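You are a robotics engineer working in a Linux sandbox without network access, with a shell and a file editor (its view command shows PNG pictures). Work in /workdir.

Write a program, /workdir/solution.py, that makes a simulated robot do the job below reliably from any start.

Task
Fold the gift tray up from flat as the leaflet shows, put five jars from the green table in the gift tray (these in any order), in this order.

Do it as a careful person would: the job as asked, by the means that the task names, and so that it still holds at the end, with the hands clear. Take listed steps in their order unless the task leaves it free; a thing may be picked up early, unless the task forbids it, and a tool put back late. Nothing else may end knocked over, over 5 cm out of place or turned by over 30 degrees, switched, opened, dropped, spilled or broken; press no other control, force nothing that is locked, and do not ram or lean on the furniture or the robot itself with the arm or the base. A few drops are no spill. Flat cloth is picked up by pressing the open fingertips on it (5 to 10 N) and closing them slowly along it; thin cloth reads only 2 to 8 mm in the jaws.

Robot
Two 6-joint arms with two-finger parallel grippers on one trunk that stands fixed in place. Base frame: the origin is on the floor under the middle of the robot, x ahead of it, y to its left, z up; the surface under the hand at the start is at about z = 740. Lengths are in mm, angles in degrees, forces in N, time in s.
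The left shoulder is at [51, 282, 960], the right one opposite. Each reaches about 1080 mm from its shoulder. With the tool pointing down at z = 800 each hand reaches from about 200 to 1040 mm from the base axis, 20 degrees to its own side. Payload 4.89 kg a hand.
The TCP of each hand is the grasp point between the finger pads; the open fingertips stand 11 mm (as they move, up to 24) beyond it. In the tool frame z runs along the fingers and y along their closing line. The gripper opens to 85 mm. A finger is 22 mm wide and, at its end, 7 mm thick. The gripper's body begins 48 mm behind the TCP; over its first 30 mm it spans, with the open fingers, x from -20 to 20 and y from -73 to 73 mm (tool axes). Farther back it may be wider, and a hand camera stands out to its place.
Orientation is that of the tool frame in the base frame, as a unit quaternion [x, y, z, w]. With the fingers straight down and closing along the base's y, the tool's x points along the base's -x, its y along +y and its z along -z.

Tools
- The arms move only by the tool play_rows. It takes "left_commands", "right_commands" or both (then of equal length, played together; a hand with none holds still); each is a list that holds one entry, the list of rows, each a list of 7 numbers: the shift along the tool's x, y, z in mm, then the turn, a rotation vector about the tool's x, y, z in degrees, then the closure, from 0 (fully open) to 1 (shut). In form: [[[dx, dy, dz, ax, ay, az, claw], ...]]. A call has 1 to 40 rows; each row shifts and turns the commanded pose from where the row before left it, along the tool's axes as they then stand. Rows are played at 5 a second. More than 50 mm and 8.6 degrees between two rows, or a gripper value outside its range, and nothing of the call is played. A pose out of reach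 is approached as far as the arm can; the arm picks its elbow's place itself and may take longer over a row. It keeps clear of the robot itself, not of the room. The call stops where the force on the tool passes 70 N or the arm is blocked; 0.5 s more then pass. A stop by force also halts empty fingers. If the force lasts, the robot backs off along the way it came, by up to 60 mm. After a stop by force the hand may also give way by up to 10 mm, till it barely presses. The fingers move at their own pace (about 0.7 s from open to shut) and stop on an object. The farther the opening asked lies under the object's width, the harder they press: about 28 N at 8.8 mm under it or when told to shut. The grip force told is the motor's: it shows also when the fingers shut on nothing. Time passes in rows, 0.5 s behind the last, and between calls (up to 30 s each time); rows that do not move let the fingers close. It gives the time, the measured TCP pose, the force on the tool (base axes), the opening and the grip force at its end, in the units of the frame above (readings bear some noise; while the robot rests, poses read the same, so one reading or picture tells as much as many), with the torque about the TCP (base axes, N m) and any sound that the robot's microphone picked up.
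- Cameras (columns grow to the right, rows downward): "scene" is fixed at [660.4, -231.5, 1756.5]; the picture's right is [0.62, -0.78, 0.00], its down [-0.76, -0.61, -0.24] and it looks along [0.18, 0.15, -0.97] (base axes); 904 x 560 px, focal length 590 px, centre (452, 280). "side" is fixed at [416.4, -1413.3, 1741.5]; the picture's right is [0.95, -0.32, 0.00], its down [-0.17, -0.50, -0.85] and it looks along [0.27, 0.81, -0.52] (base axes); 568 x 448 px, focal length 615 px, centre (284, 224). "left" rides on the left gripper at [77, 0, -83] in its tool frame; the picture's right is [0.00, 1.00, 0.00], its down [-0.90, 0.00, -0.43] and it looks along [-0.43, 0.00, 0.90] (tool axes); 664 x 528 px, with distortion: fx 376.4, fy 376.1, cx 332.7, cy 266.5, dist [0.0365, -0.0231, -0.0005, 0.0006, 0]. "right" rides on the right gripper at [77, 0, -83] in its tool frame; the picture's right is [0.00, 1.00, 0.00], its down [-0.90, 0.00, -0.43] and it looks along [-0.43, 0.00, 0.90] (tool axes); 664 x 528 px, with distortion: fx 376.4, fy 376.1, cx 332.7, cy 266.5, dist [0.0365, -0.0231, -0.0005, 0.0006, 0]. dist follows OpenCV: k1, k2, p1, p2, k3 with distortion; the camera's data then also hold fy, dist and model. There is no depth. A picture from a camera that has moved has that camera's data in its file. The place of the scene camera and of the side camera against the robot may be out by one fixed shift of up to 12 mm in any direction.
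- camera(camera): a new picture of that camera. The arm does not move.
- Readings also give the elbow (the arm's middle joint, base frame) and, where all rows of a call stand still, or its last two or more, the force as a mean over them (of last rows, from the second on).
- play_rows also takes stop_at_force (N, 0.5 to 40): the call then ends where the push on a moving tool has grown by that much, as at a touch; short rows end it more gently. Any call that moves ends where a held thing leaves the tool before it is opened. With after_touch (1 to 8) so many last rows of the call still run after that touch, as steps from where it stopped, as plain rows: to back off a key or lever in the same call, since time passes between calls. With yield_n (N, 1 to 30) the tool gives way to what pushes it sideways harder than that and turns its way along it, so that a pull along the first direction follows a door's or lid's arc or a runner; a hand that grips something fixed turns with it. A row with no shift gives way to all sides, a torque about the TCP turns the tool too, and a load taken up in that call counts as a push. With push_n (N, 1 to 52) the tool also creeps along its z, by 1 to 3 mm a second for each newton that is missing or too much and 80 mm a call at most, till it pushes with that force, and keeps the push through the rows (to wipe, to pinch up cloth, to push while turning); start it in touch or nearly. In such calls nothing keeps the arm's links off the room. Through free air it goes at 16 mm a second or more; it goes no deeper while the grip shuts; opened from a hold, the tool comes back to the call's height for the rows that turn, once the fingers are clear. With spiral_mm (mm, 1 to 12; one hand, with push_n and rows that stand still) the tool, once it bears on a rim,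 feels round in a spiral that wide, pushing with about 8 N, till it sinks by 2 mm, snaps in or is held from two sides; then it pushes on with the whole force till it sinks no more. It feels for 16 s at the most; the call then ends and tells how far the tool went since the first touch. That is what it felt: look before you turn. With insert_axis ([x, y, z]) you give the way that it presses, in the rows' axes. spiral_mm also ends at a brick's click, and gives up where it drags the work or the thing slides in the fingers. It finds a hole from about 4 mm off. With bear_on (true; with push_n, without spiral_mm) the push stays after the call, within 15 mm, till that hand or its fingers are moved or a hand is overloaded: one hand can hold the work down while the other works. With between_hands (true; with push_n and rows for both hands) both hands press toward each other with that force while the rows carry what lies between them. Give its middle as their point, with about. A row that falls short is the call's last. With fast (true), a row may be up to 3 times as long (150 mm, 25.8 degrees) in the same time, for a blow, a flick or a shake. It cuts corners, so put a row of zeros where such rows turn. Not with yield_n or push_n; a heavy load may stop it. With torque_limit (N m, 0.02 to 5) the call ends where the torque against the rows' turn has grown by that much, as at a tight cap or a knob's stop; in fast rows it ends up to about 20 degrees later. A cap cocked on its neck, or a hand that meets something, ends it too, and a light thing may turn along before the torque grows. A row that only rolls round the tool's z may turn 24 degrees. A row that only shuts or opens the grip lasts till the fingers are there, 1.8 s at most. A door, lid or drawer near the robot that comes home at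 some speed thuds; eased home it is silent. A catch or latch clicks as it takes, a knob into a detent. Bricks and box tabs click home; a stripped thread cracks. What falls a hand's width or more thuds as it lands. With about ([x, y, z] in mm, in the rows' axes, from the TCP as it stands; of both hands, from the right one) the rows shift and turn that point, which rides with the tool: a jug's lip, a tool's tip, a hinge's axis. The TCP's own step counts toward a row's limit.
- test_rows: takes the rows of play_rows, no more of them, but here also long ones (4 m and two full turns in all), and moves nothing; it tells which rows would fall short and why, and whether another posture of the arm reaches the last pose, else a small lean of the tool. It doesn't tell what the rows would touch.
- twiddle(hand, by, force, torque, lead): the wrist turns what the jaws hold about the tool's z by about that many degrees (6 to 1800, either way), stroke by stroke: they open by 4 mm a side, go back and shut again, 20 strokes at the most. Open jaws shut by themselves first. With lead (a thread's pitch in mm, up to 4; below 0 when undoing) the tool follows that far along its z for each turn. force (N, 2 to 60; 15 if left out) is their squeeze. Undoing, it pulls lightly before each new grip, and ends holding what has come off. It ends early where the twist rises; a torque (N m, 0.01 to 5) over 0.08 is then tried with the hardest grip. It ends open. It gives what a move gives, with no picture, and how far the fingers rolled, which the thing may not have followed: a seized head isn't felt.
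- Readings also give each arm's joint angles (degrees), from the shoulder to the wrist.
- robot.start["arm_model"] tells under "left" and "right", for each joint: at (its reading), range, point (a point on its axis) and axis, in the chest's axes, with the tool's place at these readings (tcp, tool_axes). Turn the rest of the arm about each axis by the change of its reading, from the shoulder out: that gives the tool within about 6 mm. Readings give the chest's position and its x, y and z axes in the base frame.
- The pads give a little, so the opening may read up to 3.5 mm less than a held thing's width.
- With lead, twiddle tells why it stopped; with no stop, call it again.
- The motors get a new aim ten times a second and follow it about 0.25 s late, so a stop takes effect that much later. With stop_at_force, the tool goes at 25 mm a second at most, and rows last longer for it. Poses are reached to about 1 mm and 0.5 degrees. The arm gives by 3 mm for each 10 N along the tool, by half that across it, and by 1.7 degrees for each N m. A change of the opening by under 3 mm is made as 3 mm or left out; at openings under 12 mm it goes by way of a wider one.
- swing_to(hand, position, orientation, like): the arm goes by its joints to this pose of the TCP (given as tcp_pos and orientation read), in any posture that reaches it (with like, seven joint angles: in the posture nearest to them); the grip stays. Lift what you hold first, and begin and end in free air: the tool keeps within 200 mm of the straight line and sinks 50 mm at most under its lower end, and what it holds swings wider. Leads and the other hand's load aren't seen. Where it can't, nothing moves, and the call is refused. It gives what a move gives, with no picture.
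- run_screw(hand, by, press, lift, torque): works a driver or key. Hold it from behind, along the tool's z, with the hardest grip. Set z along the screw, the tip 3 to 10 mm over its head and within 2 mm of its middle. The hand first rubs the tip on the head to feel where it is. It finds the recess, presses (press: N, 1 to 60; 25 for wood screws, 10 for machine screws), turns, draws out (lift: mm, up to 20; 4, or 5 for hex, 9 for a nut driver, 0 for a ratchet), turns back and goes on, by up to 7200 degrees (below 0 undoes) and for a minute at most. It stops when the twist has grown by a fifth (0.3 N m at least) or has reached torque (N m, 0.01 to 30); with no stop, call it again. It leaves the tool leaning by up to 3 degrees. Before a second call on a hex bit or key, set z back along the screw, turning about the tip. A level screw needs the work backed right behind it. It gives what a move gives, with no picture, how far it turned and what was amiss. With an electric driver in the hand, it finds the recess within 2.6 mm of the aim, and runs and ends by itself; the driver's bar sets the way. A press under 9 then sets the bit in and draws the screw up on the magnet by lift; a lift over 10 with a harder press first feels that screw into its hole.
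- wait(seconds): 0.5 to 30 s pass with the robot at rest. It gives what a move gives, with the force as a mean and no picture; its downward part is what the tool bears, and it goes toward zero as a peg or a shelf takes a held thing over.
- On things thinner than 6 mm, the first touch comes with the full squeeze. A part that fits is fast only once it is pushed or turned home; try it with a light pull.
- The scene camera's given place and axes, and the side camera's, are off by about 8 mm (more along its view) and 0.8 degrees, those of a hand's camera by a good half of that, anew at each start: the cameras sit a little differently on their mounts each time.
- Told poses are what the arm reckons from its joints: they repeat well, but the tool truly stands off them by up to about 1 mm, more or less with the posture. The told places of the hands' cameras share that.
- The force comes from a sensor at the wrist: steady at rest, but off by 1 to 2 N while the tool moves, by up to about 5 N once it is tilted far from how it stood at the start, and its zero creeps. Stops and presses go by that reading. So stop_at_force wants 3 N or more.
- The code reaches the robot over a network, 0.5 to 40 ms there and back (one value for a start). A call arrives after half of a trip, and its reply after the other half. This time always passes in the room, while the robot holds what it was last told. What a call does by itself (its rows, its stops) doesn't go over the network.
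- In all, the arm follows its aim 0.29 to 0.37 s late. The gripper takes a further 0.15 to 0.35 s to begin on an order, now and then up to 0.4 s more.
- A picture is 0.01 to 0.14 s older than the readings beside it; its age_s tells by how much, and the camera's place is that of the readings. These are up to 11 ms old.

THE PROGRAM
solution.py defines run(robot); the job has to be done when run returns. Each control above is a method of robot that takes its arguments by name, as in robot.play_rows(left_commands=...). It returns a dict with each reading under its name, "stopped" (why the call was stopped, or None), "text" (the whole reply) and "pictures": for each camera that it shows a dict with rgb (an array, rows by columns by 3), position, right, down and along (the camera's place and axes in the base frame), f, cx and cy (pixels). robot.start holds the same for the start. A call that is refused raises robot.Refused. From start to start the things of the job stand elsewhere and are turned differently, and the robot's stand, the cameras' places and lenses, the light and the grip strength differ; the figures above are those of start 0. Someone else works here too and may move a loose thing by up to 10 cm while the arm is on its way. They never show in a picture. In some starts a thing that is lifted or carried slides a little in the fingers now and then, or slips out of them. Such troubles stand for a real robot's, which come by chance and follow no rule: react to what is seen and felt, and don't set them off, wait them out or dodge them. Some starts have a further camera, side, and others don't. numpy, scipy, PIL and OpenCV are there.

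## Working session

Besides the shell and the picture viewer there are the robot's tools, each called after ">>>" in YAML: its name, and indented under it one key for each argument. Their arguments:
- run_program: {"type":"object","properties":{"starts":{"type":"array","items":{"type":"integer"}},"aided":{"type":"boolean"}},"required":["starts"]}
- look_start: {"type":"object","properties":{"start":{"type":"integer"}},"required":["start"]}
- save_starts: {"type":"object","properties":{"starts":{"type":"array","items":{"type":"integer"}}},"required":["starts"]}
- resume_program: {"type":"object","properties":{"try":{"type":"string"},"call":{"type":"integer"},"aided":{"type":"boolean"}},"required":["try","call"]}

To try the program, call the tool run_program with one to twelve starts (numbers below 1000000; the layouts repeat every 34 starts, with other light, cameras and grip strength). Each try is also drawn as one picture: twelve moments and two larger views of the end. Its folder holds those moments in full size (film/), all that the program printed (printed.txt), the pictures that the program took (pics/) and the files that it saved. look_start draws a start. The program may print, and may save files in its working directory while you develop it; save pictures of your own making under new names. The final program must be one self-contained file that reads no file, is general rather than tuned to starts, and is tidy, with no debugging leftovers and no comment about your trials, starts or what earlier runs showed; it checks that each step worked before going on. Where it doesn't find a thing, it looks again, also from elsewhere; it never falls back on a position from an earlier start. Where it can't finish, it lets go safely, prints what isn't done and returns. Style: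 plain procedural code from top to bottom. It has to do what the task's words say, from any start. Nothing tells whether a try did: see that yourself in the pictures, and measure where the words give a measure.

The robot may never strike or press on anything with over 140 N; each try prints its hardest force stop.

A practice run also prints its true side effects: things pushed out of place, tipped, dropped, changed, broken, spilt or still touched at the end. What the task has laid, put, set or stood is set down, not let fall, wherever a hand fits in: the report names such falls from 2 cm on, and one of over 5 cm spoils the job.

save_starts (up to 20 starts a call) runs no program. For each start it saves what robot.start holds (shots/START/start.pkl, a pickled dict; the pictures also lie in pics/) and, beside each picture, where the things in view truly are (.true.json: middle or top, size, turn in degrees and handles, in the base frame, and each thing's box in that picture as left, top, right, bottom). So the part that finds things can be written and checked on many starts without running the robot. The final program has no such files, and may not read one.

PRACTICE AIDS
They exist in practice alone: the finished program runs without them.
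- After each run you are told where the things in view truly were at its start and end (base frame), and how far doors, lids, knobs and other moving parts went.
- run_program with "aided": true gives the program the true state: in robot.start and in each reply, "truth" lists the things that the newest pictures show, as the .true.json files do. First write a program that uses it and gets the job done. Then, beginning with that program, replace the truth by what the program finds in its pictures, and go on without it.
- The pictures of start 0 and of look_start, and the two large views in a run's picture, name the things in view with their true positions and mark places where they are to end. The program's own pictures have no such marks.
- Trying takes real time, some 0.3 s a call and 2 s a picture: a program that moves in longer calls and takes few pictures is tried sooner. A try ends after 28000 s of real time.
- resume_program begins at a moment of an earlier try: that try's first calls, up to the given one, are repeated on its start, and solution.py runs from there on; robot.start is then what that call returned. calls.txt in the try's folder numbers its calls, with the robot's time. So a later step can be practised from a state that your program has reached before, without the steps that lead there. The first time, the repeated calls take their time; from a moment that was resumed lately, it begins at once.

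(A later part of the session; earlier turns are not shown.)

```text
truly, at the start (base frame, mm): gift tray middle [810.0, -1.0, 741.0], turned 97.0 degrees; jar middle [890.0, 307.0, 769.0], turned -118.0 degrees; gift tray inside top [806.0, -1.0, 743.0], turned 97.0 degrees; jar middle [948.0, -398.0, 769.0], turned -76.0 degrees; jar middle [816.0, -327.0, 769.0], turned -86.0 degrees; jar middle [1055.0, 264.0, 769.0], turned -55.0 degrees; jar middle [797.0, 270.0, 769.0], turned -99.0 degrees; gift tray left back ear middle [727.0, -161.0, 741.0], turned to 0.0 degrees (shut 90.0, open 0.0); gift tray right back ear middle [691.0, 136.0, 741.0], turned to 0.0 degrees (shut 90.0, open 0.0); gift tray left inner wall middle [834.0, -203.0, 741.0], turned to 0.0 degrees (shut 90.0, open 0.0); gift tray left wall top middle [831.0, -174.0, 741.0], turned to 0.0 degrees (shut 90.0, open 0.0); gift tray right inner wall middle [786.0, 202.0, 741.0], turned to 0.0 degrees (shut 90.0, open 0.0); gift tray left outer wall middle [827.0, -145.0, 741.0], turned to 0.0 degrees (shut 90.0, open 0.0); gift tray right wall top middle [790.0, 173.0, 741.0], turned to 0.0 degrees (shut 90.0, open 0.0); gift tray right outer wall middle [793.0, 143.0, 741.0], turned to 0.0 degrees (shut 90.0, open 0.0); gift tray back wall middle [708.0, -13.0, 741.0], turned to 0.0 degrees (shut 90.0, open 0.0)
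truly, at the end (base frame, mm): gift tray middle [738.0, 0.0, 741.0], turned -90.0 degrees; jar middle [773.0, 64.0, 772.0], turned -91.0 degrees; gift tray inside top [742.0, 0.0, 743.0], turned -90.0 degrees; jar middle [772.0, -63.0, 772.0], turned -93.0 degrees; jar middle [740.0, 2.0, 772.0], turned -110.0 degrees; jar middle [700.0, 63.0, 772.0], turned -77.0 degrees; jar middle [706.0, -63.0, 772.0], turned -44.0 degrees; gift tray right wall top middle [739.0, -115.0, 795.0], turned to 88.6 degrees (shut 90.0, open 0.0); gift tray left wall top middle [737.0, 115.0, 795.0], turned to 86.9 degrees (shut 90.0, open 0.0); gift tray right front ear middle [697.0, -115.0, 767.0], turned to 89.6 degrees (shut 90.0, open 0.0); gift tray left front ear middle [695.0, 115.0, 767.0], turned to 89.6 degrees (shut 90.0, open 0.0); gift tray right outer wall middle [739.0, -118.0, 768.0], turned to 89.5 degrees (shut 90.0, open 0.0); gift tray left outer wall middle [737.0, 119.0, 768.0], turned to 89.5 degrees (shut 90.0, open 0.0); gift tray right inner wall middle [739.0, -111.0, 769.0], turned to 90.6 degrees (shut 90.0, open 0.0); gift tray left inner wall middle [737.0, 112.0, 769.0], turned to 92.3 degrees (shut 90.0, open 0.0)
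truly, parts that move: gift tray left back ear turns from 90 (shut) to 0 (open) degrees: 0 at the start, -35.4 to 153 on the way, 89.6 at the end; gift tray right back ear turns from 90 (shut) to 0 (open) degrees: 0 at the start, -35.4 to 156.5 on the way, 89.6 at the end; gift tray left inner wall turns from 90 (shut) to 0 (open) degrees: 0 at the start, 0 to 109.1 on the way, 92.3 at the end; gift tray left wall top turns from 90 (shut) to 0 (open) degrees: 0 at the start, 0 to 98.8 on the way, 86.9 at the end; gift tray right inner wall turns from 90 (shut) to 0 (open) degrees: 0 at the start, 0 to 109.2 on the way, 90.6 at the end; gift tray left outer wall turns from 90 (shut) to 0 (open) degrees: 0 at the start, 0 to 93.4 on the way, 89.5 at the end; gift tray right wall top turns from 90 (shut) to 0 (open) degrees: 0 at the start, 0 to 99.7 on the way, 88.6 at the end; gift tray right outer wall turns from 90 (shut) to 0 (open) degrees: 0 at the start, -0.1 to 91.8 on the way, 89.5 at the end
Done: the tray is folded and holds the five jars.
END bw=89 fw=90 lbe=90 lfe=90 liw=92 low=90 lwt=87 rbe=90 rfe=90 riw=91 row=90 rwt=89

start 49: the program ran to its end; ended at 727 s after 288 calls; force stops 0; side effects: none; picture: runs/030_start49/film.png
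truly, at the start (base frame, mm): gift tray middle [771.0, 29.0, 741.0], turned -114.0 degrees; jar middle [865.0, -265.0, 769.0], turned -67.0 degrees; gift tray inside top [775.0, 27.0, 743.0], turned -114.0 degrees; jar middle [845.0, 403.0, 769.0], turned -71.0 degrees; jar middle [908.0, 265.0, 769.0], turned -91.0 degrees; jar middle [929.0, -354.0, 769.0], turned -46.0 degrees; jar middle [1021.0, 291.0, 769.0], turned -94.0 degrees; gift tray left front ear middle [739.0, 207.0, 741.0], turned to 0.0 degrees (shut 90.0, open 0.0); gift tray front wall middle [677.0, 71.0, 741.0], turned to 0.0 degrees (shut 90.0, open 0.0); gift tray left wall top middle [843.0, 188.0, 741.0], turned to 0.0 degrees (shut 90.0, open 0.0); gift tray left outer wall middle [830.0, 161.0, 741.0], turned to 0.0 degrees (shut 90.0, open 0.0); gift tray left inner wall middle [854.0, 215.0, 741.0], turned to 0.0 degrees (shut 90.0, open 0.0); gift tray right inner wall middle [688.0, -158.0, 741.0], turned to 0.0 degrees (shut 90.0, open 0.0); gift tray right wall top middle [700.0, -131.0, 741.0], turned to 0.0 degrees (shut 90.0, open 0.0); gift tray right outer wall middle [712.0, -104.0, 741.0], turned to 0.0 degrees (shut 90.0, open 0.0); gift tray right back ear middle [804.0, -149.0, 741.0], turned to 0.0 degrees (shut 90.0, open 0.0)
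truly, at the end (base frame, mm): gift tray middle [680.0, 77.0, 741.0], turned 96.0 degrees; jar middle [712.0, 139.0, 772.0], turned -65.0 degrees; gift tray inside top [677.0, 77.0, 743.0], turned 96.0 degrees; jar middle [868.0, -265.0, 769.0], turned -89.0 degrees; jar middle [908.0, 265.0, 769.0], turned -91.0 degrees; jar middle [929.0, -354.0, 769.0], turned -46.0 degrees; jar middle [1021.0, 291.0, 769.0], turned -94.0 degrees; gift tray right wall top middle [669.0, 192.0, 795.0], turned to 87.9 degrees (shut 90.0, open 0.0); gift tray right outer wall middle [668.0, 195.0, 768.0], turned to 89.5 degrees (shut 90.0, open 0.0); gift tray right back ear middle [627.0, 187.0, 767.0], turned to 89.6 degrees (shut 90.0, open 0.0); gift tray right inner wall middle [669.0, 188.0, 769.0], turned to 91.3 degrees (shut 90.0, open 0.0); gift tray right front ear middle [711.0, 196.0, 767.0], turned to 89.6 degrees (shut 90.0, open 0.0)
truly, parts that move: gift tray left front ear turns from 90 (shut) to 0 (open) degrees: 0 at the start, -30.1 to 152.6 on the way, 89.6 at the end; gift tray front wall turns from 90 (shut) to 0 (open) degrees: 0 at the start, 0 to 147.7 on the way, 89.4 at the end; gift tray left wall top turns from 90 (shut) to 0 (open) degrees: 0 at the start, 0 to 99.6 on the way, 88.5 at the end; gift tray left outer wall turns from 90 (shut) to 0 (open) degrees: 0 at the start, -0.1 to 92.2 on the way, 89.5 at the end; gift tray left inner wall turns from 90 (shut) to 0 (open) degrees: 0 at the start, 0 to 109.1 on the way, 90.7 at the end; gift tray right inner wall turns from 90 (shut) to 0 (open) degrees: 0 at the start, 0 to 109.5 on the way, 91.3 at the end; gift tray right wall top turns from 90 (shut) to 0 (open) degrees: 0 at the start,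 0 to 99.6 on the way, 87.9 at the end; gift tray right outer wall turns from 90 (shut) to 0 (open) degrees: 0 at the start, 0 to 93.5 on the way, 89.5 at the end
Not done: the tray is folded and holds 1 of the 5 jars (a jar could not be set down).
END bw=90 fw=89 lbe=90 lfe=90 liw=91 low=90 lwt=88 rbe=90 rfe=90 riw=91 row=90 rwt=88

start 51: the program ran to its end; ended at 854 s after 340 calls; force stops 0; side effects: none; picture: runs/030_start51/film.png
truly, at the start (base frame, mm): gift tray middle [849.0, 2.0, 741.0], turned -93.0 degrees; jar middle [883.0, 438.0, 769.0], turned -131.0 degrees; gift tray inside top [853.0, 1.0, 743.0], turned -93.0 degrees; jar middle [994.0, -383.0, 769.0], turned -108.0 degrees; jar middle [994.0, 326.0, 769.0], turned -109.0 degrees; jar middle [885.0, -263.0, 769.0], turned -102.0 degrees; jar middle [835.0, 325.0, 769.0], turned -92.0 degrees; gift tray left front ear middle [755.0, 156.0, 741.0], turned to 0.0 degrees (shut 90.0, open 0.0); gift tray left inner wall middle [860.0, 206.0, 741.0], turned to 0.0 degrees (shut 90.0, open 0.0); gift tray left wall top middle [858.0, 176.0, 741.0], turned to 0.0 degrees (shut 90.0, open 0.0); gift tray right front ear middle [739.0, -142.0, 741.0], turned to 0.0 degrees (shut 90.0, open 0.0); gift tray left outer wall middle [857.0, 146.0, 741.0], turned to 0.0 degrees (shut 90.0, open 0.0); gift tray right inner wall middle [838.0, -202.0, 741.0], turned to 0.0 degrees (shut 90.0, open 0.0); gift tray right wall top middle [839.0, -173.0, 741.0], turned to 0.0 degrees (shut 90.0, open 0.0); gift tray right outer wall middle [841.0, -143.0, 741.0], turned to 0.0 degrees (shut 90.0, open 0.0); gift tray front wall middle [746.0, 7.0, 741.0], turned to 0.0 degrees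 (shut 90.0, open 0.0)
truly, at the end (base frame, mm): gift tray middle [743.0, 1.0, 741.0], turned 91.0 degrees; jar middle [781.0, -61.0, 772.0], turned -111.0 degrees; gift tray inside top [739.0, 1.0, 743.0], turned 91.0 degrees; jar middle [779.0, 65.0, 772.0], turned -84.0 degrees; jar middle [743.0, 1.0, 772.0], turned -131.0 degrees; jar middle [710.0, 62.0, 772.0], turned -103.0 degrees; jar middle [709.0, -62.0, 772.0], turned -110.0 degrees; gift tray right wall top middle [742.0, 116.0, 795.0], turned to 88.8 degrees (shut 90.0, open 0.0); gift tray left wall top middle [745.0, -115.0, 795.0], turned to 88.8 degrees (shut 90.0, open 0.0); gift tray right back ear middle [700.0, 115.0, 767.0], turned to 89.6 degrees (shut 90.0, open 0.0); gift tray left back ear middle [703.0, -115.0, 767.0], turned to 89.6 degrees (shut 90.0, open 0.0); gift tray right outer wall middle [742.0, 119.0, 768.0], turned to 89.5 degrees (shut 90.0, open 0.0); gift tray left outer wall middle [745.0, -118.0, 768.0], turned to 89.5 degrees (shut 90.0, open 0.0); gift tray right inner wall middle [742.0, 112.0, 769.0], turned to 90.4 degrees (shut 90.0, open 0.0); gift tray left inner wall middle [744.0, -111.0, 769.0], turned to 90.4 degrees (shut 90.0, open 0.0)
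truly, parts that move: gift tray left front ear turns from 90 (shut) to 0 (open) degrees: 0 at the start, -32.7 to 157.2 on the way, 89.6 at the end; gift tray left inner wall turns from 90 (shut) to 0 (open) degrees: 0 at the start, 0 to 109.3 on the way, 90.4 at the end; gift tray left wall top turns from 90 (shut) to 0 (open) degrees: 0 at the start, 0 to 99.7 on the way, 88.8 at the end; gift tray right front ear turns from 90 (shut) to 0 (open) degrees: 0 at the start, -32.7 to 152.3 on the way, 89.6 at the end; gift tray left outer wall turns from 90 (shut) to 0 (open) degrees: 0 at the start, 0 to 91.9 on the way, 89.5 at the end; gift tray right inner wall turns from 90 (shut) to 0 (open) degrees: 0 at the start, 0 to 109.3 on the way, 90.4 at the end; gift tray right wall top turns from 90 (shut) to 0 (open) degrees: 0 at the start, 0 to 99.4 on the way, 88.8 at the end; gift tray right outer wall turns from 90 (shut) to 0 (open) degrees: 0 at the start, 0 to 93.1 on the way, 89.5 at the end
Done: the tray is folded and holds the five jars.
END bw=90 fw=89 lbe=90 lfe=90 liw=90 low=90 lwt=89 rbe=90 rfe=90 riw=90 row=90 rwt=89

start 52: the program ran to its end; ended at 886 s after 346 calls; force stops 0; side effects: none; picture: runs/030_start52/film.png
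truly, at the start (base frame, mm): gift tray middle [765.0, -85.0, 741.0], turned -92.0 degrees; jar middle [815.0, -442.0, 769.0], turned -84.0 degrees; gift tray inside top [769.0, -86.0, 743.0], turned -92.0 degrees; jar middle [742.0, 242.0, 769.0], turned -103.0 degrees; jar middle [758.0, 317.0, 769.0], turned -78.0 degrees; jar middle [850.0, 274.0, 769.0], turned -66.0 degrees; jar middle [909.0, -300.0, 769.0], turned -115.0 degrees; gift tray right front ear middle [658.0, -232.0, 741.0], turned to 0.0 degrees (shut 90.0, open 0.0); gift tray right inner wall middle [759.0, -290.0, 741.0], turned to 0.0 degrees (shut 90.0, open 0.0); gift tray right wall top middle [759.0, -260.0, 741.0], turned to 0.0 degrees (shut 90.0, open 0.0); gift tray right outer wall middle [760.0, -230.0, 741.0], turned to 0.0 degrees (shut 90.0, open 0.0); gift tray left front ear middle [667.0, 67.0, 741.0], turned to 0.0 degrees (shut 90.0, open 0.0); gift tray front wall middle [662.0, -82.0, 741.0], turned to 0.0 degrees (shut 90.0, open 0.0); gift tray right back ear middle [862.0, -238.0, 741.0], turned to 0.0 degrees (shut 90.0, open 0.0); gift tray left inner wall middle [771.0, 119.0, 741.0], turned to 0.0 degrees (shut 90.0, open 0.0); gift tray left wall top middle [770.0, 89.0, 741.0], turned to 0.0 degrees (shut 90.0, open 0.0)
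truly, at the end (base frame, mm): gift tray middle [685.0, 2.0, 741.0], turned 90.0 degrees; jar middle [720.0, 65.0, 772.0], turned -99.0 degrees; gift tray inside top [681.0, 2.0, 743.0], turned 90.0 degrees; jar middle [721.0, -61.0, 772.0], turned -69.0 degrees; jar middle [686.0, 3.0, 772.0], turned -81.0 degrees; jar middle [650.0, 64.0, 772.0], turned -56.0 degrees; jar middle [648.0, -61.0, 772.0], turned -122.0 degrees; gift tray right wall top middle [684.0, 118.0, 795.0], turned to 90.0 degrees (shut 90.0, open 0.0); gift tray left wall top middle [686.0, -113.0, 795.0], turned to 88.4 degrees (shut 90.0, open 0.0); gift tray right back ear middle [642.0, 117.0, 767.0], turned to 89.6 degrees (shut 90.0, open 0.0); gift tray right outer wall middle [684.0, 121.0, 768.0], turned to 89.5 degrees (shut 90.0, open 0.0); gift tray left back ear middle [644.0, -113.0, 767.0], turned to 89.6 degrees (shut 90.0, open 0.0); gift tray left outer wall middle [686.0, -116.0, 768.0], turned to 89.5 degrees (shut 90.0, open 0.0); gift tray right inner wall middle [684.0, 114.0, 768.0], turned to 89.2 degrees (shut 90.0, open 0.0); gift tray left inner wall middle [686.0, -109.0, 769.0], turned to 90.8 degrees (shut 90.0, open 0.0); gift tray right front ear middle [727.0, 118.0, 767.0], turned to 89.6 degrees (shut 90.0, open 0.0)
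truly, parts that move: gift tray right front ear turns from 90 (shut) to 0 (open) degrees: 0 at the start, -34.9 to 155.2 on the way, 89.6 at the end; gift tray right inner wall turns from 90 (shut) to 0 (open) degrees: 0 at the start, 0 to 108.6 on the way, 89.2 at the end; gift tray right wall top turns from 90 (shut) to 0 (open) degrees: 0 at the start, 0 to 99.6 on the way, 90 at the end; gift tray right outer wall turns from 90 (shut) to 0 (open) degrees: 0 at the start, 0 to 93.2 on the way, 89.5 at the end; gift tray left front ear turns from 90 (shut) to 0 (open) degrees: 0 at the start, -34.9 to 156.5 on the way, 89.6 at the end; gift tray front wall turns from 90 (shut) to 0 (open) degrees: 0 at the start, 0 to 148.9 on the way, 89.4 at the end; gift tray right back ear turns from 90 (shut) to 0 (open) degrees: 0 at the start, -35.8 to 156.3 on the way, 89.6 at the end; gift tray left inner wall turns from 90 (shut) to 0 (open) degrees: 0 at the start, 0 to 109.1 on the way, 90.8 at the end
Done: the tray is folded and holds the five jars.
END bw=90 fw=89 lbe=90 lfe=90 liw=91 low=90 lwt=88 rbe=90 rfe=90 riw=89 row=90 rwt=90

start 53: the program ran to its end; ended at 893 s after 360 calls; force stops 0; side effects: none; picture: runs/030_start53/film.png
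truly, at the start (base frame, mm): gift tray middle [769.0, 42.0, 741.0], turned 114.0 degrees; jar middle [967.0, 402.0, 769.0], turned -81.0 degrees; gift tray inside top [765.0, 41.0, 743.0], turned 114.0 degrees; jar middle [849.0, -280.0, 769.0], turned -76.0 degrees; jar middle [851.0, 251.0, 769.0], turned -78.0 degrees; jar middle [944.0, 210.0, 769.0], turned -101.0 degrees; jar middle [963.0, -397.0, 769.0], turned -99.0 degrees; gift tray right back ear middle [616.0, 138.0, 741.0], turned to 0.0 degrees (shut 90.0, open 0.0); gift tray right inner wall middle [687.0, 229.0, 741.0], turned to 0.0 degrees (shut 90.0, open 0.0); gift tray right wall top middle [699.0, 203.0, 741.0], turned to 0.0 degrees (shut 90.0, open 0.0); gift tray right outer wall middle [711.0, 175.0, 741.0], turned to 0.0 degrees (shut 90.0, open 0.0); gift tray right front ear middle [802.0, 220.0, 741.0], turned to 0.0 degrees (shut 90.0, open 0.0); gift tray left back ear middle [736.0, -135.0, 741.0], turned to 0.0 degrees (shut 90.0, open 0.0); gift tray back wall middle [675.0, 1.0, 741.0], turned to 0.0 degrees (shut 90.0, open 0.0); gift tray front wall middle [864.0, 84.0, 741.0], turned to 0.0 degrees (shut 90.0, open 0.0); gift tray left outer wall middle [827.0, -90.0, 741.0], turned to 0.0 degrees (shut 90.0, open 0.0)
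truly, at the end (base frame, mm): gift tray middle [690.0, 0.0, 741.0], turned -90.0 degrees; jar middle [727.0, 61.0, 772.0], turned -66.0 degrees; gift tray inside top [694.0, 0.0, 743.0], turned -90.0 degrees; jar middle [730.0, -62.0, 772.0], turned -88.0 degrees; jar middle [691.0, 1.0, 772.0], turned -100.0 degrees; jar middle [656.0, 62.0, 772.0], turned -81.0 degrees; jar middle [653.0, -62.0, 772.0], turned -86.0 degrees; gift tray left wall top middle [690.0, 116.0, 795.0], turned to 90.4 degrees (shut 90.0, open 0.0); gift tray right wall top middle [689.0, -115.0, 795.0], turned to 88.3 degrees (shut 90.0, open 0.0); gift tray left front ear middle [648.0, 116.0, 767.0], turned to 89.6 degrees (shut 90.0, open 0.0); gift tray right front ear middle [647.0, -115.0, 767.0], turned to 89.6 degrees (shut 90.0, open 0.0); gift tray left outer wall middle [690.0, 119.0, 768.0], turned to 89.5 degrees (shut 90.0, open 0.0); gift tray right outer wall middle [689.0, -118.0, 768.0], turned to 89.5 degrees (shut 90.0, open 0.0); gift tray left inner wall middle [690.0, 112.0, 768.0], turned to 88.8 degrees (shut 90.0, open 0.0); gift tray right inner wall middle [689.0, -111.0, 769.0], turned to 90.9 degrees (shut 90.0, open 0.0); gift tray left back ear middle [732.0, 115.0, 767.0], turned to 89.6 degrees (shut 90.0, open 0.0)
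truly, parts that move: gift tray right back ear turns from 90 (shut) to 0 (open) degrees: 0 at the start, -30.4 to 153.2 on the way, 89.6 at the end; gift tray right inner wall turns from 90 (shut) to 0 (open) degrees: 0 at the start, 0 to 108.6 on the way, 90.9 at the end; gift tray right wall top turns from 90 (shut) to 0 (open) degrees: 0 at the start, 0 to 99.7 on the way, 88.3 at the end; gift tray right outer wall turns from 90 (shut) to 0 (open) degrees: 0 at the start, -0.1 to 92.2 on the way, 89.5 at the end; gift tray right front ear turns from 90 (shut) to 0 (open) degrees: 0 at the start, -34.2 to 156.5 on the way, 89.6 at the end; gift tray left back ear turns from 90 (shut) to 0 (open) degrees: 0 at the start, -30.4 to 156 on the way, 89.6 at the end; gift tray back wall turns from 90 (shut) to 0 (open) degrees: 0 at the start, 0 to 147.8 on the way, 89.4 at the end; gift tray front wall turns from 90 (shut) to 0 (open) degrees: 0 at the start, 0 to 148.7 on the way, 90.3 at the end
Done: the tray is folded and holds the five jars.
END bw=89 fw=90 lbe=90 lfe=90 liw=89 low=90 lwt=90 rbe=90 rfe=90 riw=91 row=90 rwt=88

start 54: the program ran to its end; ended at 830 s after 328 calls; force stops 0; side effects: none; picture: runs/030_start54/film.png
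truly, at the start (base frame, mm): gift tray middle [839.0, -105.0, 741.0], turned -78.0 degrees; jar middle [995.0, -376.0, 769.0], turned -74.0 degrees; gift tray inside top [843.0, -104.0, 743.0], turned -78.0 degrees; jar middle [852.0, 196.0, 769.0], turned -86.0 degrees; jar middle [774.0, -384.0, 769.0], turned -55.0 degrees; jar middle [1010.0, 248.0, 769.0], turned -70.0 degrees; jar middle [767.0, 289.0, 769.0], turned -84.0 degrees; gift tray left front ear middle [710.0, 21.0, 741.0], turned to 0.0 degrees (shut 90.0, open 0.0); gift tray left inner wall middle [798.0, 95.0, 741.0], turned to 0.0 degrees (shut 90.0, open 0.0); gift tray left wall top middle [804.0, 66.0, 741.0], turned to 0.0 degrees (shut 90.0, open 0.0); gift tray left outer wall middle [810.0, 37.0, 741.0], turned to 0.0 degrees (shut 90.0, open 0.0); gift tray right front ear middle [769.0, -272.0, 741.0], turned to 0.0 degrees (shut 90.0, open 0.0); gift tray front wall middle [738.0, -126.0, 741.0], turned to 0.0 degrees (shut 90.0, open 0.0); gift tray left back ear middle [909.0, 62.0, 741.0], turned to 0.0 degrees (shut 90.0, open 0.0)
truly, at the end (base frame, mm): gift tray middle [688.0, -2.0, 741.0], turned 90.0 degrees; jar middle [723.0, 62.0, 772.0], turned -74.0 degrees; gift tray inside top [684.0, -2.0, 743.0], turned 90.0 degrees; jar middle [724.0, -63.0, 772.0], turned -59.0 degrees; jar middle [689.0, -1.0, 772.0], turned -71.0 degrees; jar middle [655.0, 63.0, 772.0], turned -77.0 degrees; jar middle [656.0, -63.0, 772.0], turned -60.0 degrees; gift tray left wall top middle [688.0, -117.0, 794.0], turned to 90.6 degrees (shut 90.0, open 0.0); gift tray right wall top middle [688.0, 114.0, 795.0], turned to 88.7 degrees (shut 90.0, open 0.0); gift tray left back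 ear middle [646.0, -117.0, 767.0], turned to 89.6 degrees (shut 90.0, open 0.0); gift tray left outer wall middle [688.0, -120.0, 768.0], turned to 89.5 degrees (shut 90.0, open 0.0); gift tray right back ear middle [646.0, 114.0, 767.0], turned to 89.6 degrees (shut 90.0, open 0.0); gift tray right outer wall middle [688.0, 117.0, 768.0], turned to 89.5 degrees (shut 90.0, open 0.0); gift tray left inner wall middle [688.0, -113.0, 768.0], turned to 88.6 degrees (shut 90.0, open 0.0); gift tray right inner wall middle [688.0, 110.0, 769.0], turned to 90.5 degrees (shut 90.0, open 0.0); gift tray left front ear middle [730.0, -117.0, 767.0], turned to 89.6 degrees (shut 90.0, open 0.0)
truly, parts that move: gift tray left front ear turns from 90 (shut) to 0 (open) degrees: 0 at the start, -34.9 to 153.5 on the way, 89.6 at the end; gift tray left inner wall turns from 90 (shut) to 0 (open) degrees: 0 at the start, 0 to 109.1 on the way, 88.6 at the end; gift tray left wall top turns from 90 (shut) to 0 (open) degrees: 0 at the start, 0 to 99.7 on the way, 90.6 at the end; gift tray left outer wall turns from 90 (shut) to 0 (open) degrees: 0 at the start, -0.1 to 92 on the way, 89.5 at the end; gift tray right front ear turns from 90 (shut) to 0 (open) degrees: 0 at the start, -34.9 to 154.8 on the way, 89.6 at the end; gift tray front wall turns from 90 (shut) to 0 (open) degrees: 0 at the start, 0 to 148.9 on the way, 89.4 at the end; gift tray left back ear turns from 90 (shut) to 0 (open) degrees: 0 at the start, -29.8 to 155.5 on the way, 89.6 at the end; gift tray back wall turns from 90 (shut) to 0 (open) degrees: 0 at the start, 0 to 147.6 on the way, 90.2 at the end
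Done: the tray is folded and holds the five jars.
END bw=90 fw=89 lbe=90 lfe=90 liw=89 low=90 lwt=91 rbe=90 rfe=90 riw=90 row=90 rwt=89
```

```bash
cd /workdir; tail -22 runs/030_start49/log.txt | cut -c1-220; tail -32 runs/030_start49/calls.txt | tr '\n' ';'; echo; for s in 40 43 44 45 46 47 48 51 52 53 54; do echo "== $s"; grep -E "False|None|!|short|stand_up|heard" runs/030_start$s/log.txt | grep -v "click, click$" | cut -c1-200; done
```

```text
[166-182 493s] raise_end bw=81 fw=76 lbe=82 lfe=80 liw=1 low=45 lwt=1 rbe=82 rfe=80 riw=1 row=92 rwt=6
[182-184 495s] see_tray 610,0,0.8 48,46,82,75 err -1.6,-0.8,-0.2
   heard 204 click, click
[182-210 550s] lock_end bw=87 fw=87 lbe=84 lfe=84 liw=1 low=42 lwt=1 rbe=90 rfe=90 riw=91 row=89 rwt=88
[210-213 557s] see_tray 610,-0,0.9 44,81,84 err -2.2,-0.2,-0.1
   heard 234 click, click
[210-240 616s] lock_end bw=89 fw=89 lbe=90 lfe=90 liw=91 low=90 lwt=89 rbe=90 rfe=90 riw=91 row=90 rwt=88
[240-243 624s] see_tray 609,-1,0.7 84,85 err -4.2,-1.4,-0.3
[243-245 626s] see_tray 607,-1,0.8 80,83 err -5.8,-1.3,-0.2
[245-251 644s] slide True
[251-253 648s] see_tray 688,1,0.5 90,87 err -1.4,-0.5,0.5
[253-255 650s] see_tray 688,0,0.4 89,88 err -0.7,-0.5,0.4
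[255-262 668s] take_jar 844,404 w=42.8
[264-265 678s] lower_jar 52.0 w=42.8
[255-268 682s] move_jar True [723.9  63.7   0. ] 726,64 908,265 929,-354 1021,291 865,-265
[268-270 685s] see_tray 688,0,0.3 91,87 err -0.8,-0.5,0.3
[270-277 702s] take_jar 863,-267 w=42.8
[279-280 710s] lower_jar 77.9 w=41.6
[282-283 718s] lower_jar 77.9 w=41.6
Not done: the tray is folded and holds 1 of the 5 jars (a jar could not be set down).
[283-284 719s] lower_jar 77.9 w=41.6
END bw=90 fw=89 lbe=90 lfe=90 liw=91 low=90 lwt=88 rbe=90 rfe=90 riw=91 row=90 rwt=88
257 657.4 s play_rows;258 660.0 s play_rows;259 660.1 s camera;260 662.8 s play_rows;261 665.6 s play_rows;262 667.8 s play_rows;263 669.6 s play_rows;264 673.9 s play_rows;265 677.9 s play_rows;266 679.3 s play_rows;267 680.7 s play_rows;268 682.3 s play_rows;269 684.8 s play_rows;270 684.8 s camera;271 689.7 s play_rows;272 692.8 s play_rows;273 694.6 s play_rows;274 694.6 s camera;275 696.9 s play_rows;276 699.8 s play_rows;277 701.8 s play_rows;278 704.2 s play_rows;279 707.6 s play_rows;280 710.5 s play_rows;281 711.9 s play_rows;282 715.3 s play_rows;283 718.3 s play_rows;284 719.3 s play_rows;285 720.7 s play_rows;286 722.1 s play_rows;287 724.0 s play_rows;288 727.0 s play_rows;
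== 40
[285-292 730s] take_jar None w=0.0
[285-295 736s] move_jar False [690.4   3.8   0. ] 728,62 726,-60 973,-389 989,277 827,-308
== 43
[318-324 813s] take_jar None w=0.0
[318-327 819s] move_jar False [654.8 -63.    0. ] 727,63 728,-63 691,-1 658,63 966,334
== 44
== 45
== 46
== 47
== 48
   ! 332 stopped in row 6 (left hand): the held thing left the tool; the commanded pose is now the measured one [1051.8, 264.7, 858.1] [620.2, -338.7, 1132.4]
[324-335 868s] move_jar False [701.6 -61.5   0. ] 773,64 772,-63 740,2 700,63 1052,265
== 51
== 52
== 53
[269-276 704s] take_jar None w=84.7
[269-279 710s] move_jar False [727.   61.8   0. ] 967,402 849,-280 851,251 944,210 963,-397
== 54
```

View /workdir/runs/030_start49/film.png

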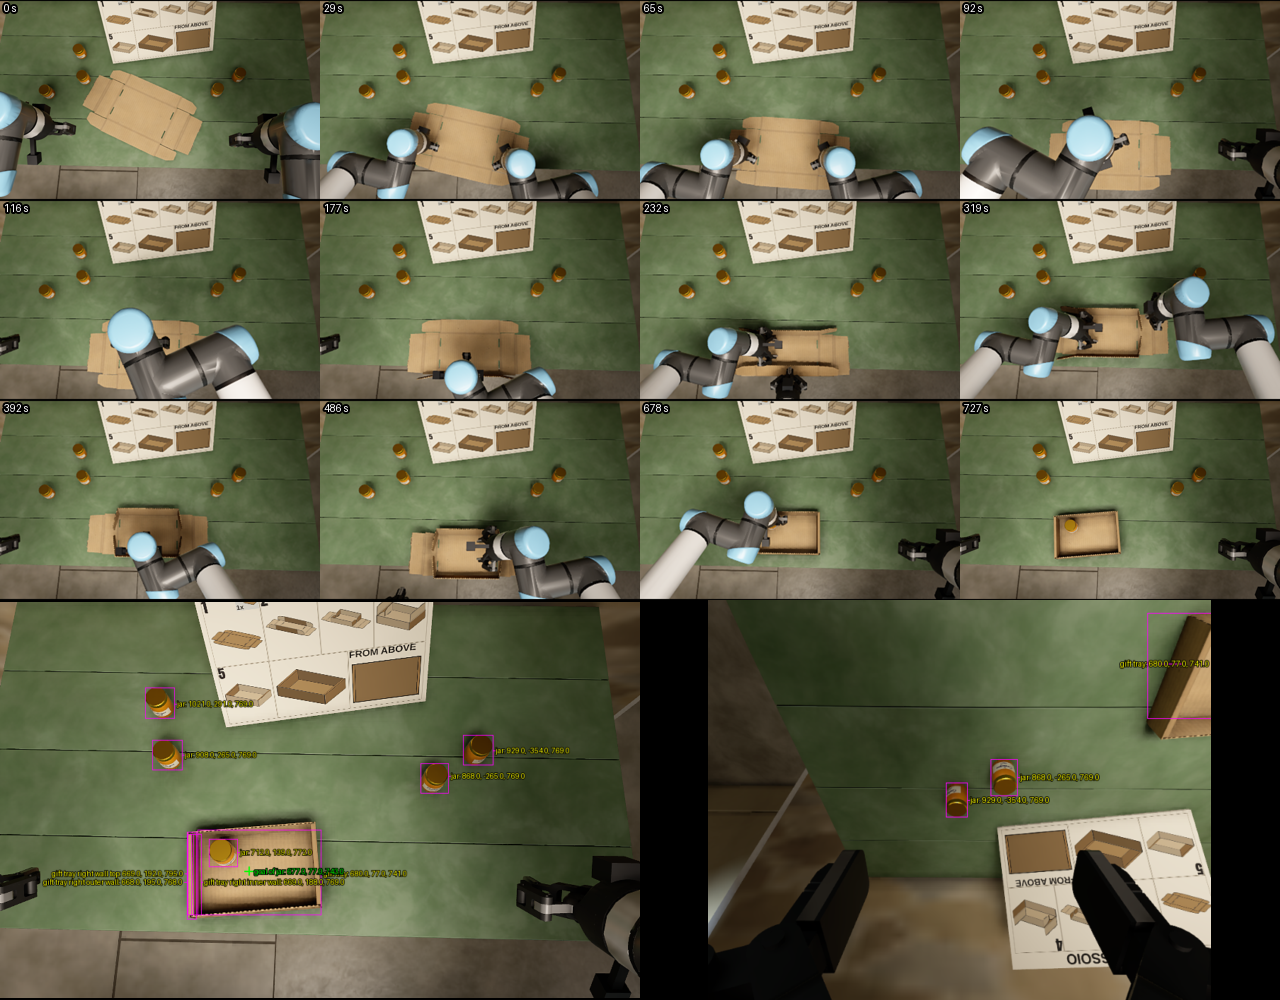

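```bash
cd /workdir && sed -n 269,280p runs/030_start53/calls.txt | tr '\n' ';'; echo; grep -E "take_jar|survey|move_jar" runs/030_start53/log.txt | cut -c1-160 | head -12; grep -E "heard|lock_end" runs/030_start45/log.txt | cut -c1-150;  sed -n 246,268p runs/030_start45/calls.txt | tr '\n' ';'; echo; grep -h lower_jar runs/030_*/log.txt runs/023_*/log.txt | awk '{print $4, $5}' | sort -n | awk '{printf "%s %s; ", $1, $2}'; echo; grep -h "drag" runs/030_*/log.txt | awk '{printf "%s ", $5}'
```

```text
269 691.2 s camera;270 695.7 s play_rows;271 697.6 s play_rows;272 697.6 s camera;273 700.8 s play_rows;274 700.8 s camera;275 704.4 s play_rows;276 704.4 s camera;277 706.4 s play_rows;278 707.8 s play_rows;279 709.7 s play_rows;280 712.8 s play_rows;
[7-10 13s] survey 955,205 979,401 859,248 965,-390 852,-272
[20-23 48s] survey 953,205 859,247 978,400 964,-389 851,-272
[72-75 178s] survey 943,210 968,401 852,251 848,-280 961,-397
[269-276 704s] take_jar None w=84.7
[269-279 710s] move_jar False [727.   61.8   0. ] 967,402 849,-280 851,251 944,210 963,-397
[281-284 718s] survey 946,209 970,401 851,252 849,-280 961,-397
[284-292 735s] take_jar 849,253 w=42.9
[284-298 749s] move_jar True [724.7  61.4   0. ] 727,61 849,-280 944,210 963,-397 967,402
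[300-306 765s] take_jar 942,212 w=42.9
[300-312 780s] move_jar True [725.5 -62.    0. ] 727,61 730,-62 967,402 963,-397 849,-280
[314-321 800s] take_jar 963,-400 w=42.9
[314-327 817s] move_jar True [689.3   1.3   0. ] 727,61 730,-62 691,1 967,402 849,-280
   heard 217 click, click
[194-223 587s] lock_end bw=87 fw=87 lbe=84 lfe=84 liw=1 low=41 lwt=1 rbe=90 rfe=90 riw=92 row=89 rwt=88
   heard 242 click, click
[223-254 660s] lock_end bw=89 fw=89 lbe=90 lfe=90 liw=85 low=90 lwt=94 rbe=90 rfe=90 riw=92 row=90 rwt=88
246 646.8 s play_rows;247 648.6 s play_rows;248 650.3 s play_rows;249 653.0 s play_rows;250 654.6 s play_rows;251 656.0 s play_rows;252 657.4 s play_rows;253 658.3 s play_rows;254 659.9 s play_rows;255 663.2 s play_rows;256 667.1 s play_rows;257 667.1 s camera;258 670.6 s play_rows;259 673.9 s play_rows;260 673.9 s camera;261 678.4 s play_rows;262 681.6 s play_rows;263 685.0 s play_rows;264 689.9 s play_rows;265 691.9 s play_rows;266 693.8 s play_rows;267 697.6 s play_rows;268 697.7 s camera;
28.1 w=42.8; 35.9 w=43.2; 45.1 w=43.2; 48.0 w=43.2; 48.1 w=42.3; 48.1 w=43.2; 48.2 w=42.8; 48.3 w=43.3; 48.4 w=42.8; 48.5 w=42.8; 48.6 w=42.6; 48.6 w=42.9; 48.6 w=43.1; 48.9 w=43.1; 49.8 w=42.8; 49.8 w=43.0; 50.2 w=43.2; 50.3 w=42.8; 50.3 w=42.9; 50.4 w=43.2; 50.4 w=43.2; 50.6 w=42.9; 50.7 w=42.8; 50.7 w=42.9; 50.7 w=42.9; 50.8 w=42.8; 50.8 w=43.2; 50.9 w=42.9; 51.0 w=42.8; 51.0 w=42.8; 51.0 w=42.8; 51.0 w=42.8; 51.0 w=42.8; 51.0 w=42.9; 51.0 w=43.0; 51.0 w=43.2; 51.0 w=43.2; 51.1 w=42.8; 51.1 w=42.8; 51.1 w=42.9; 51.1 w=42.9; 51.1 w=43.2; 51.1 w=43.2; 51.1 w=43.3; 51.2 w=42.5; 51.2 w=42.6; 51.2 w=42.8; 51.2 w=42.8; 51.2 w=42.8; 51.2 w=42.8; 51.2 w=42.9; 51.2 w=42.9; 51.3 w=42.3; 51.3 w=42.5; 51.3 w=42.8; 51.3 w=42.9; 51.3 w=42.9; 51.3 w=42.9; 51.3 w=42.9; 51.3 w=43.2; 51.3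 w=43.3; 51.4 w=42.8; 51.4 w=42.8; 51.4 w=42.8; 51.4 w=42.9; 51.4 w=42.9; 51.4 w=43.2; 51.4 w=43.2; 51.5 w=42.4; 51.5 w=42.7; 51.5 w=42.8; 51.5 w=42.8; 51.5 w=42.9; 51.5 w=43.2; 51.6 w=42.3; 51.6 w=42.8; 51.6 w=42.8; 51.6 w=42.8; 51.6 w=42.8; 51.6 w=42.8; 51.6 w=42.9; 51.6 w=42.9; 51.6 w=42.9; 51.7 w=42.3; 51.7 w=42.8; 51.7 w=42.8; 51.8 w=42.3; 51.8 w=42.8; 51.8 w=42.8; 51.8 w=42.8; 51.8 w=42.9; 51.9 w=42.5; 52.0 w=42.8; 52.0 w=42.8; 52.1 w=43.2; 52.3 w=42.8; 52.3 w=43.1; 52.3 w=43.3; 52.4 w=42.8; 52.5 w=43.0; 52.7 w=43.2; 53.0 w=42.9; 53.1 w=42.8; 53.7 w=43.2; 54.4 w=42.8; 55.8 w=42.8; 77.9 w=41.6; 77.9 w=41.6; 77.9 w=41.6; 
740.2 740.2 740.2 740.2 740.2 740.2 740.5 740.8 740.7 741.0 741.3 741.1 741.1 741.1 740.3 740.2 741.7 740.5 740.5 741.9 740.3 740.4 740.5 740.2 740.3 740.6 740.9 740.2 740.1 740.3 
```

```bash
cd /workdir && grep -B1 -A2 -h "^   !" runs/023_start25/log.txt runs/030_start48/log.txt runs/021_start8/log.txt | cut -c1-220; grep -A3 -h "take_jar None" runs/030_start40/log.txt runs/030_start43/log.txt | cut -c1-150
```

```text
[268-275 728s] take_jar 775,-265 w=43.2
   ! 276 stopped in row 6 (right hand): the held thing left the tool; the commanded pose is now the measured one [620.4, 339.2, 1130.3] [773.7, -266.0, 864.7]
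[268-279 734s] move_jar False [716.9  64.4   0. ] 828,-251/21T90 869,-292 962,473 880,352 960,329
[279-281 737s] see_tray 679,0,1.2 90,86 err -2.2,-0.9,0.2
--
[327-336 866s] take_jar 825,-252L190 w=43.9
   ! 338 stopped in row 12 (right hand): the held thing left the tool; the commanded pose is now the measured one [620.6, 340.2, 1131.1] [786.8, -353.3, 844.5]
[336-338 871s] stand_up 
[327-341 876s] move_jar False [643.5  63.5   0. ] 734,-350/21T91 715,64 714,-62 682,0 880,352
--
[324-331 860s] take_jar 1053,265 w=42.4
   ! 332 stopped in row 6 (left hand): the held thing left the tool; the commanded pose is now the measured one [1051.8, 264.7, 858.1] [620.2, -338.7, 1132.4]
[324-335 868s] move_jar False [701.6 -61.5   0. ] 773,64 772,-63 740,2 700,63 1052,265
[335-337 871s] see_tray 737,1,0.3 89,88 err -1.3,1.1,0.3
--
[31-37 69s] take_jar True [788.6 373.6  48. ] w=43.2
   ! 38 stopped in row 6 (left hand): the held thing left the tool; the commanded pose is now the measured one [789.0, 373.4, 866.6] [619.8, -340.2, 1131.2]
[31-41 76s] move_jar [798.7 -46.6   0. ] 825,77 747,408/21T91 930,-342 1030,318 924,-222
[41-48 90s] take_jar True [ 920.5 -216.5   48. ] w=43.2
[285-292 730s] take_jar None w=0.0
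[285-295 736s] move_jar False [690.4   3.8   0. ] 728,62 726,-60 973,-389 989,277 827,-308
[295-297 739s] see_tray 689,1,-0.1 91,86 err -2.0,0.1,-0.1
[297-300 744s] survey 983,277 826,-308 971,-389
--
[318-324 813s] take_jar None w=0.0
[318-327 819s] move_jar False [654.8 -63.    0. ] 727,63 728,-63 691,-1 658,63 966,334
[327-329 822s] see_tray 687,-0,-0.4 93,85 err -2.5,-0.5,-0.4
[329-332 827s] survey 964,333
```

```bash
cd /workdir && for d in runs/030_* runs/023_*; do echo -n "$d: "; grep -E "find_edge|see_tray|drag|calibrate" $d/log.txt | awk '/calibrate/{exit} /find_edge/{printf "edge %s | ", $4} /see_tray/{printf "%s ", $4} /drag/{printf "D "}'; echo; done; echo; for d in runs/030_*; do grep see_tray $d/log.txt | sed 's/.*err //' | tail -n +4 | awk -F, -v d=$d '{x=($1<0?-$1:$1); y=($2<0?-$2:$2); t=($3<0?-$3:$3); if(x>mx)mx=x; if(y>my)my=y; if(t>mt)mt=t} END{print d, mx, my, mt}'; done
```

```text
runs/030_start40: edge 567 | 766,-17,22.5 D 644,-11,7.7 D 623,-5,2.8 D 615,-2,0.7 
runs/030_start43: edge 566 | 716,7,23.3 D 643,-7,9.0 D 620,-3,2.4 D 614,-1,0.4 
runs/030_start44: edge 568 | 817,-17,19.8 817,-16,19.8 D 650,-9,7.7 D 625,-4,2.8 D 617,-1,0.8 
runs/030_start45: edge 569 | 845,-38,6.4 845,-39,6.5 D 639,-4,0.8 D 618,-1,0.3 
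runs/030_start46: edge 567 | 719,14,-22.7 D 641,16,-6.8 D 623,9,-2.1 D 615,2,-0.6 
runs/030_start47: edge 567 | 777,58,-15.4 778,56,-15.3 D 632,8,-3.4 D 616,2,-1.0 
runs/030_start48: edge 613 | 809,-1,7.0 809,-2,7.0 D 672,-1,1.7 D 660,-1,0.4 
runs/030_start49: edge 565 | 771,35,-23.9 D 638,17,-5.5 D 621,5,-2.7 D 614,1,-0.2 
runs/030_start51: edge 619 | 853,6,-2.7 853,6,-2.8 D 685,2,-0.4 D 667,-1,0.5 
runs/030_start52: edge 562 | 762,-82,-1.6 762,-82,-1.6 D 625,-8,-1.4 D 610,0,0.2 
runs/030_start53: edge 566 | 769,50,23.4 D 642,4,10.5 D 626,1,5.6 D 616,1,2.0 
runs/030_start54: edge 565 | 839,-108,11.5 D 638,-13,2.8 D 614,-1,0.7 
runs/023_start16: edge 567 | 760,66,-32.5 760,64,-32.6 D 655,26,-12.5 D 631,10,-6.1 D 620,3,-2.9 
runs/023_start24: edge 565 | 772,-98,-36.7 D 660,-11,-15.5 D 622,1,-4.5 D 613,0,-1.2 
runs/023_start25: edge 557 | 788,73,16.2 788,73,16.0 D 622,2,5.0 D 605,-1,1.8 
runs/023_start28: edge 564 | 792,42,-6.9 792,42,-6.9 D 629,5,-0.7 D 613,1,-0.4 
runs/023_start29: edge 566 | 773,-70,3.3 D 627,-7,-0.3 D 613,-1,-0.3 
runs/023_start4: edge 563 | 821,100,14.4 D 626,5,2.8 D 612,2,0.3 
runs/023_start5: edge 563 | 795,-13,42.9 795,-13,43.0 D 656,-26,13.6 D 621,-10,3.9 D 611,-3,1.1 
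runs/023_start7: edge 612 | 822,88,-5.9 822,85,-5.9 D 676,9,-1.5 D 660,2,-1.0 

runs/030_start40 3.2 2.9 0.6
runs/030_start43 5 2.3 0.7
runs/030_start44 4.6 2.8 0.7
runs/030_start45 3.9 5.6 0.5
runs/030_start46 2.8 5.9 0.6
runs/030_start47 3.8 5.2 0.8
runs/030_start48 4.6 2.4 0.8
runs/030_start49 5.8 7.0 0.6
runs/030_start51 4.1 4.5 0.9
runs/030_start52 3.7 4.3 0.6
runs/030_start53 4 7.7 0.8
runs/030_start54 3.2 1.7 0.4
```

```bash
cd /workdir && for d in runs/030_*; do echo -n "${d##*_}: "; awk '/calibrate/{c++} c>=2 && /see_tray/{sub(/.*err /,""); split($0,e,","); printf "%.0f,%.0f ", e[1], e[2]} c>=2 && /lock_end/{printf "L "} c>=2 && /raise_wall/{printf "W "} c>=2 && /fold_ears/{printf "E "} c>=2 && /raise_end/{printf "R "}' $d/log.txt; echo; done | sed 's/-0/0/g'
```

```text
start40: 0,0 W -2,0 -1,0 W -1,0 0,-1 0,0 E 0,-1 0,0 E 0,0 -1,0 0,0 R -1,0 -1,0 R 0,0 L -2,0 L -2,-1 -3,0 -1,0 -1,-1 -2,3 -1,3 -2,0 0,0 0,0 -1,3 
start43: 0,-1 W -1,0 -1,-1 W 0,-1 1,-2 1,-1 E 1,-2 0,-1 E 0,-1 0,-1 0,0 R 0,-1 0,-1 R 0,-1 L -2,-1 L -4,-1 -5,0 0,-1 -2,-1 2,0 0,-1 0,-1 1,0 -2,0 0,0 
start44: -1,-1 W 0,0 0,1 W -1,0 0,0 0,-1 E 0,-1 1,0 E 0,0 0,0 0,0 R 0,0 -1,0 R -1,0 L -2,0 L -5,2 -4,0 0,0 2,2 1,2 0,0 2,2 0,2 0,0 
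start45: -1,1 W -1,1 -1,2 W 0,1 1,1 1,1 E 1,1 0,0 E 0,1 0,1 0,1 R 0,1 0,1 R 0,2 L 0,2 L -3,0 -4,2 -1,1 0,-1 0,-1 0,1 -1,-1 -1,-1 1,1 
start46: -1,1 W -2,0 0,0 W -1,0 -1,0 0,0 E 0,0 0,0 E 0,0 -1,0 0,0 R 0,0 0,1 R 0,1 L -1,0 L -3,0 -3,0 0,-1 0,0 0,1 -2,-1 0,0 -2,1 -1,1 
start47: 0,0 W 0,1 0,0 W 0,0 1,0 0,0 E 0,0 1,0 E 1,0 0,0 0,0 R 0,0 -1,0 R -1,0 L 0,1 L -3,2 -4,0 0,0 -2,1 0,1 0,2 1,0 0,0 0,1 
start48: -1,1 W -1,1 -1,0 W -2,1 0,1 -1,1 E -1,1 -1,2 E 0,2 -1,1 -2,1 R -1,2 -1,1 R -1,1 L 0,2 L -3,0 -5,1 0,2 -2,1 -2,0 -2,2 -2,1 -1,2 -1,1 -1,1 
start49: 0,0 W -1,-1 -1,0 W -1,0 -1,0 0,-1 E 0,-1 0,-1 E 0,-1 0,0 0,0 R -1,0 -1,-1 R -2,-1 L -2,0 L -4,-1 -6,-1 -1,0 -1,0 -1,0 
start51: -1,0 W -1,0 0,0 W 0,0 0,1 0,0 E 0,0 -1,0 E -1,0 0,0 0,0 R 0,0 0,0 R -1,0 L -1,0 L -3,0 -4,0 0,0 0,0 0,0 -1,0 0,0 -1,0 -2,0 
start52: 0,-1 W -1,-1 1,-1 W 0,-2 0,0 1,-1 E 1,-1 1,-1 E 1,-1 0,0 0,-1 R 1,-1 1,-1 R 1,-2 L 0,0 L -1,0 -1,-1 1,0 -2,0 -1,0 1,0 1,0 0,1 1,0 
start53: 0,0 W 0,-1 1,0 1,0 W 0,-1 1,0 1,0 E 1,0 1,0 E 1,0 0,0 1,0 R 1,0 1,-1 R 0,-1 L 0,-1 L -2,-2 -4,-1 -1,-1 1,-1 -2,-1 0,1 -1,1 0,-1 -1,1 0,-1 
start54: 0,0 W 0,0 0,0 W 0,0 0,0 0,0 E 0,0 0,0 E 0,0 0,0 -1,1 R 0,1 0,1 R -1,0 L -1,0 L -2,0 -3,1 -1,1 -2,1 -2,2 -1,1 0,2 -1,1 0,2 
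```

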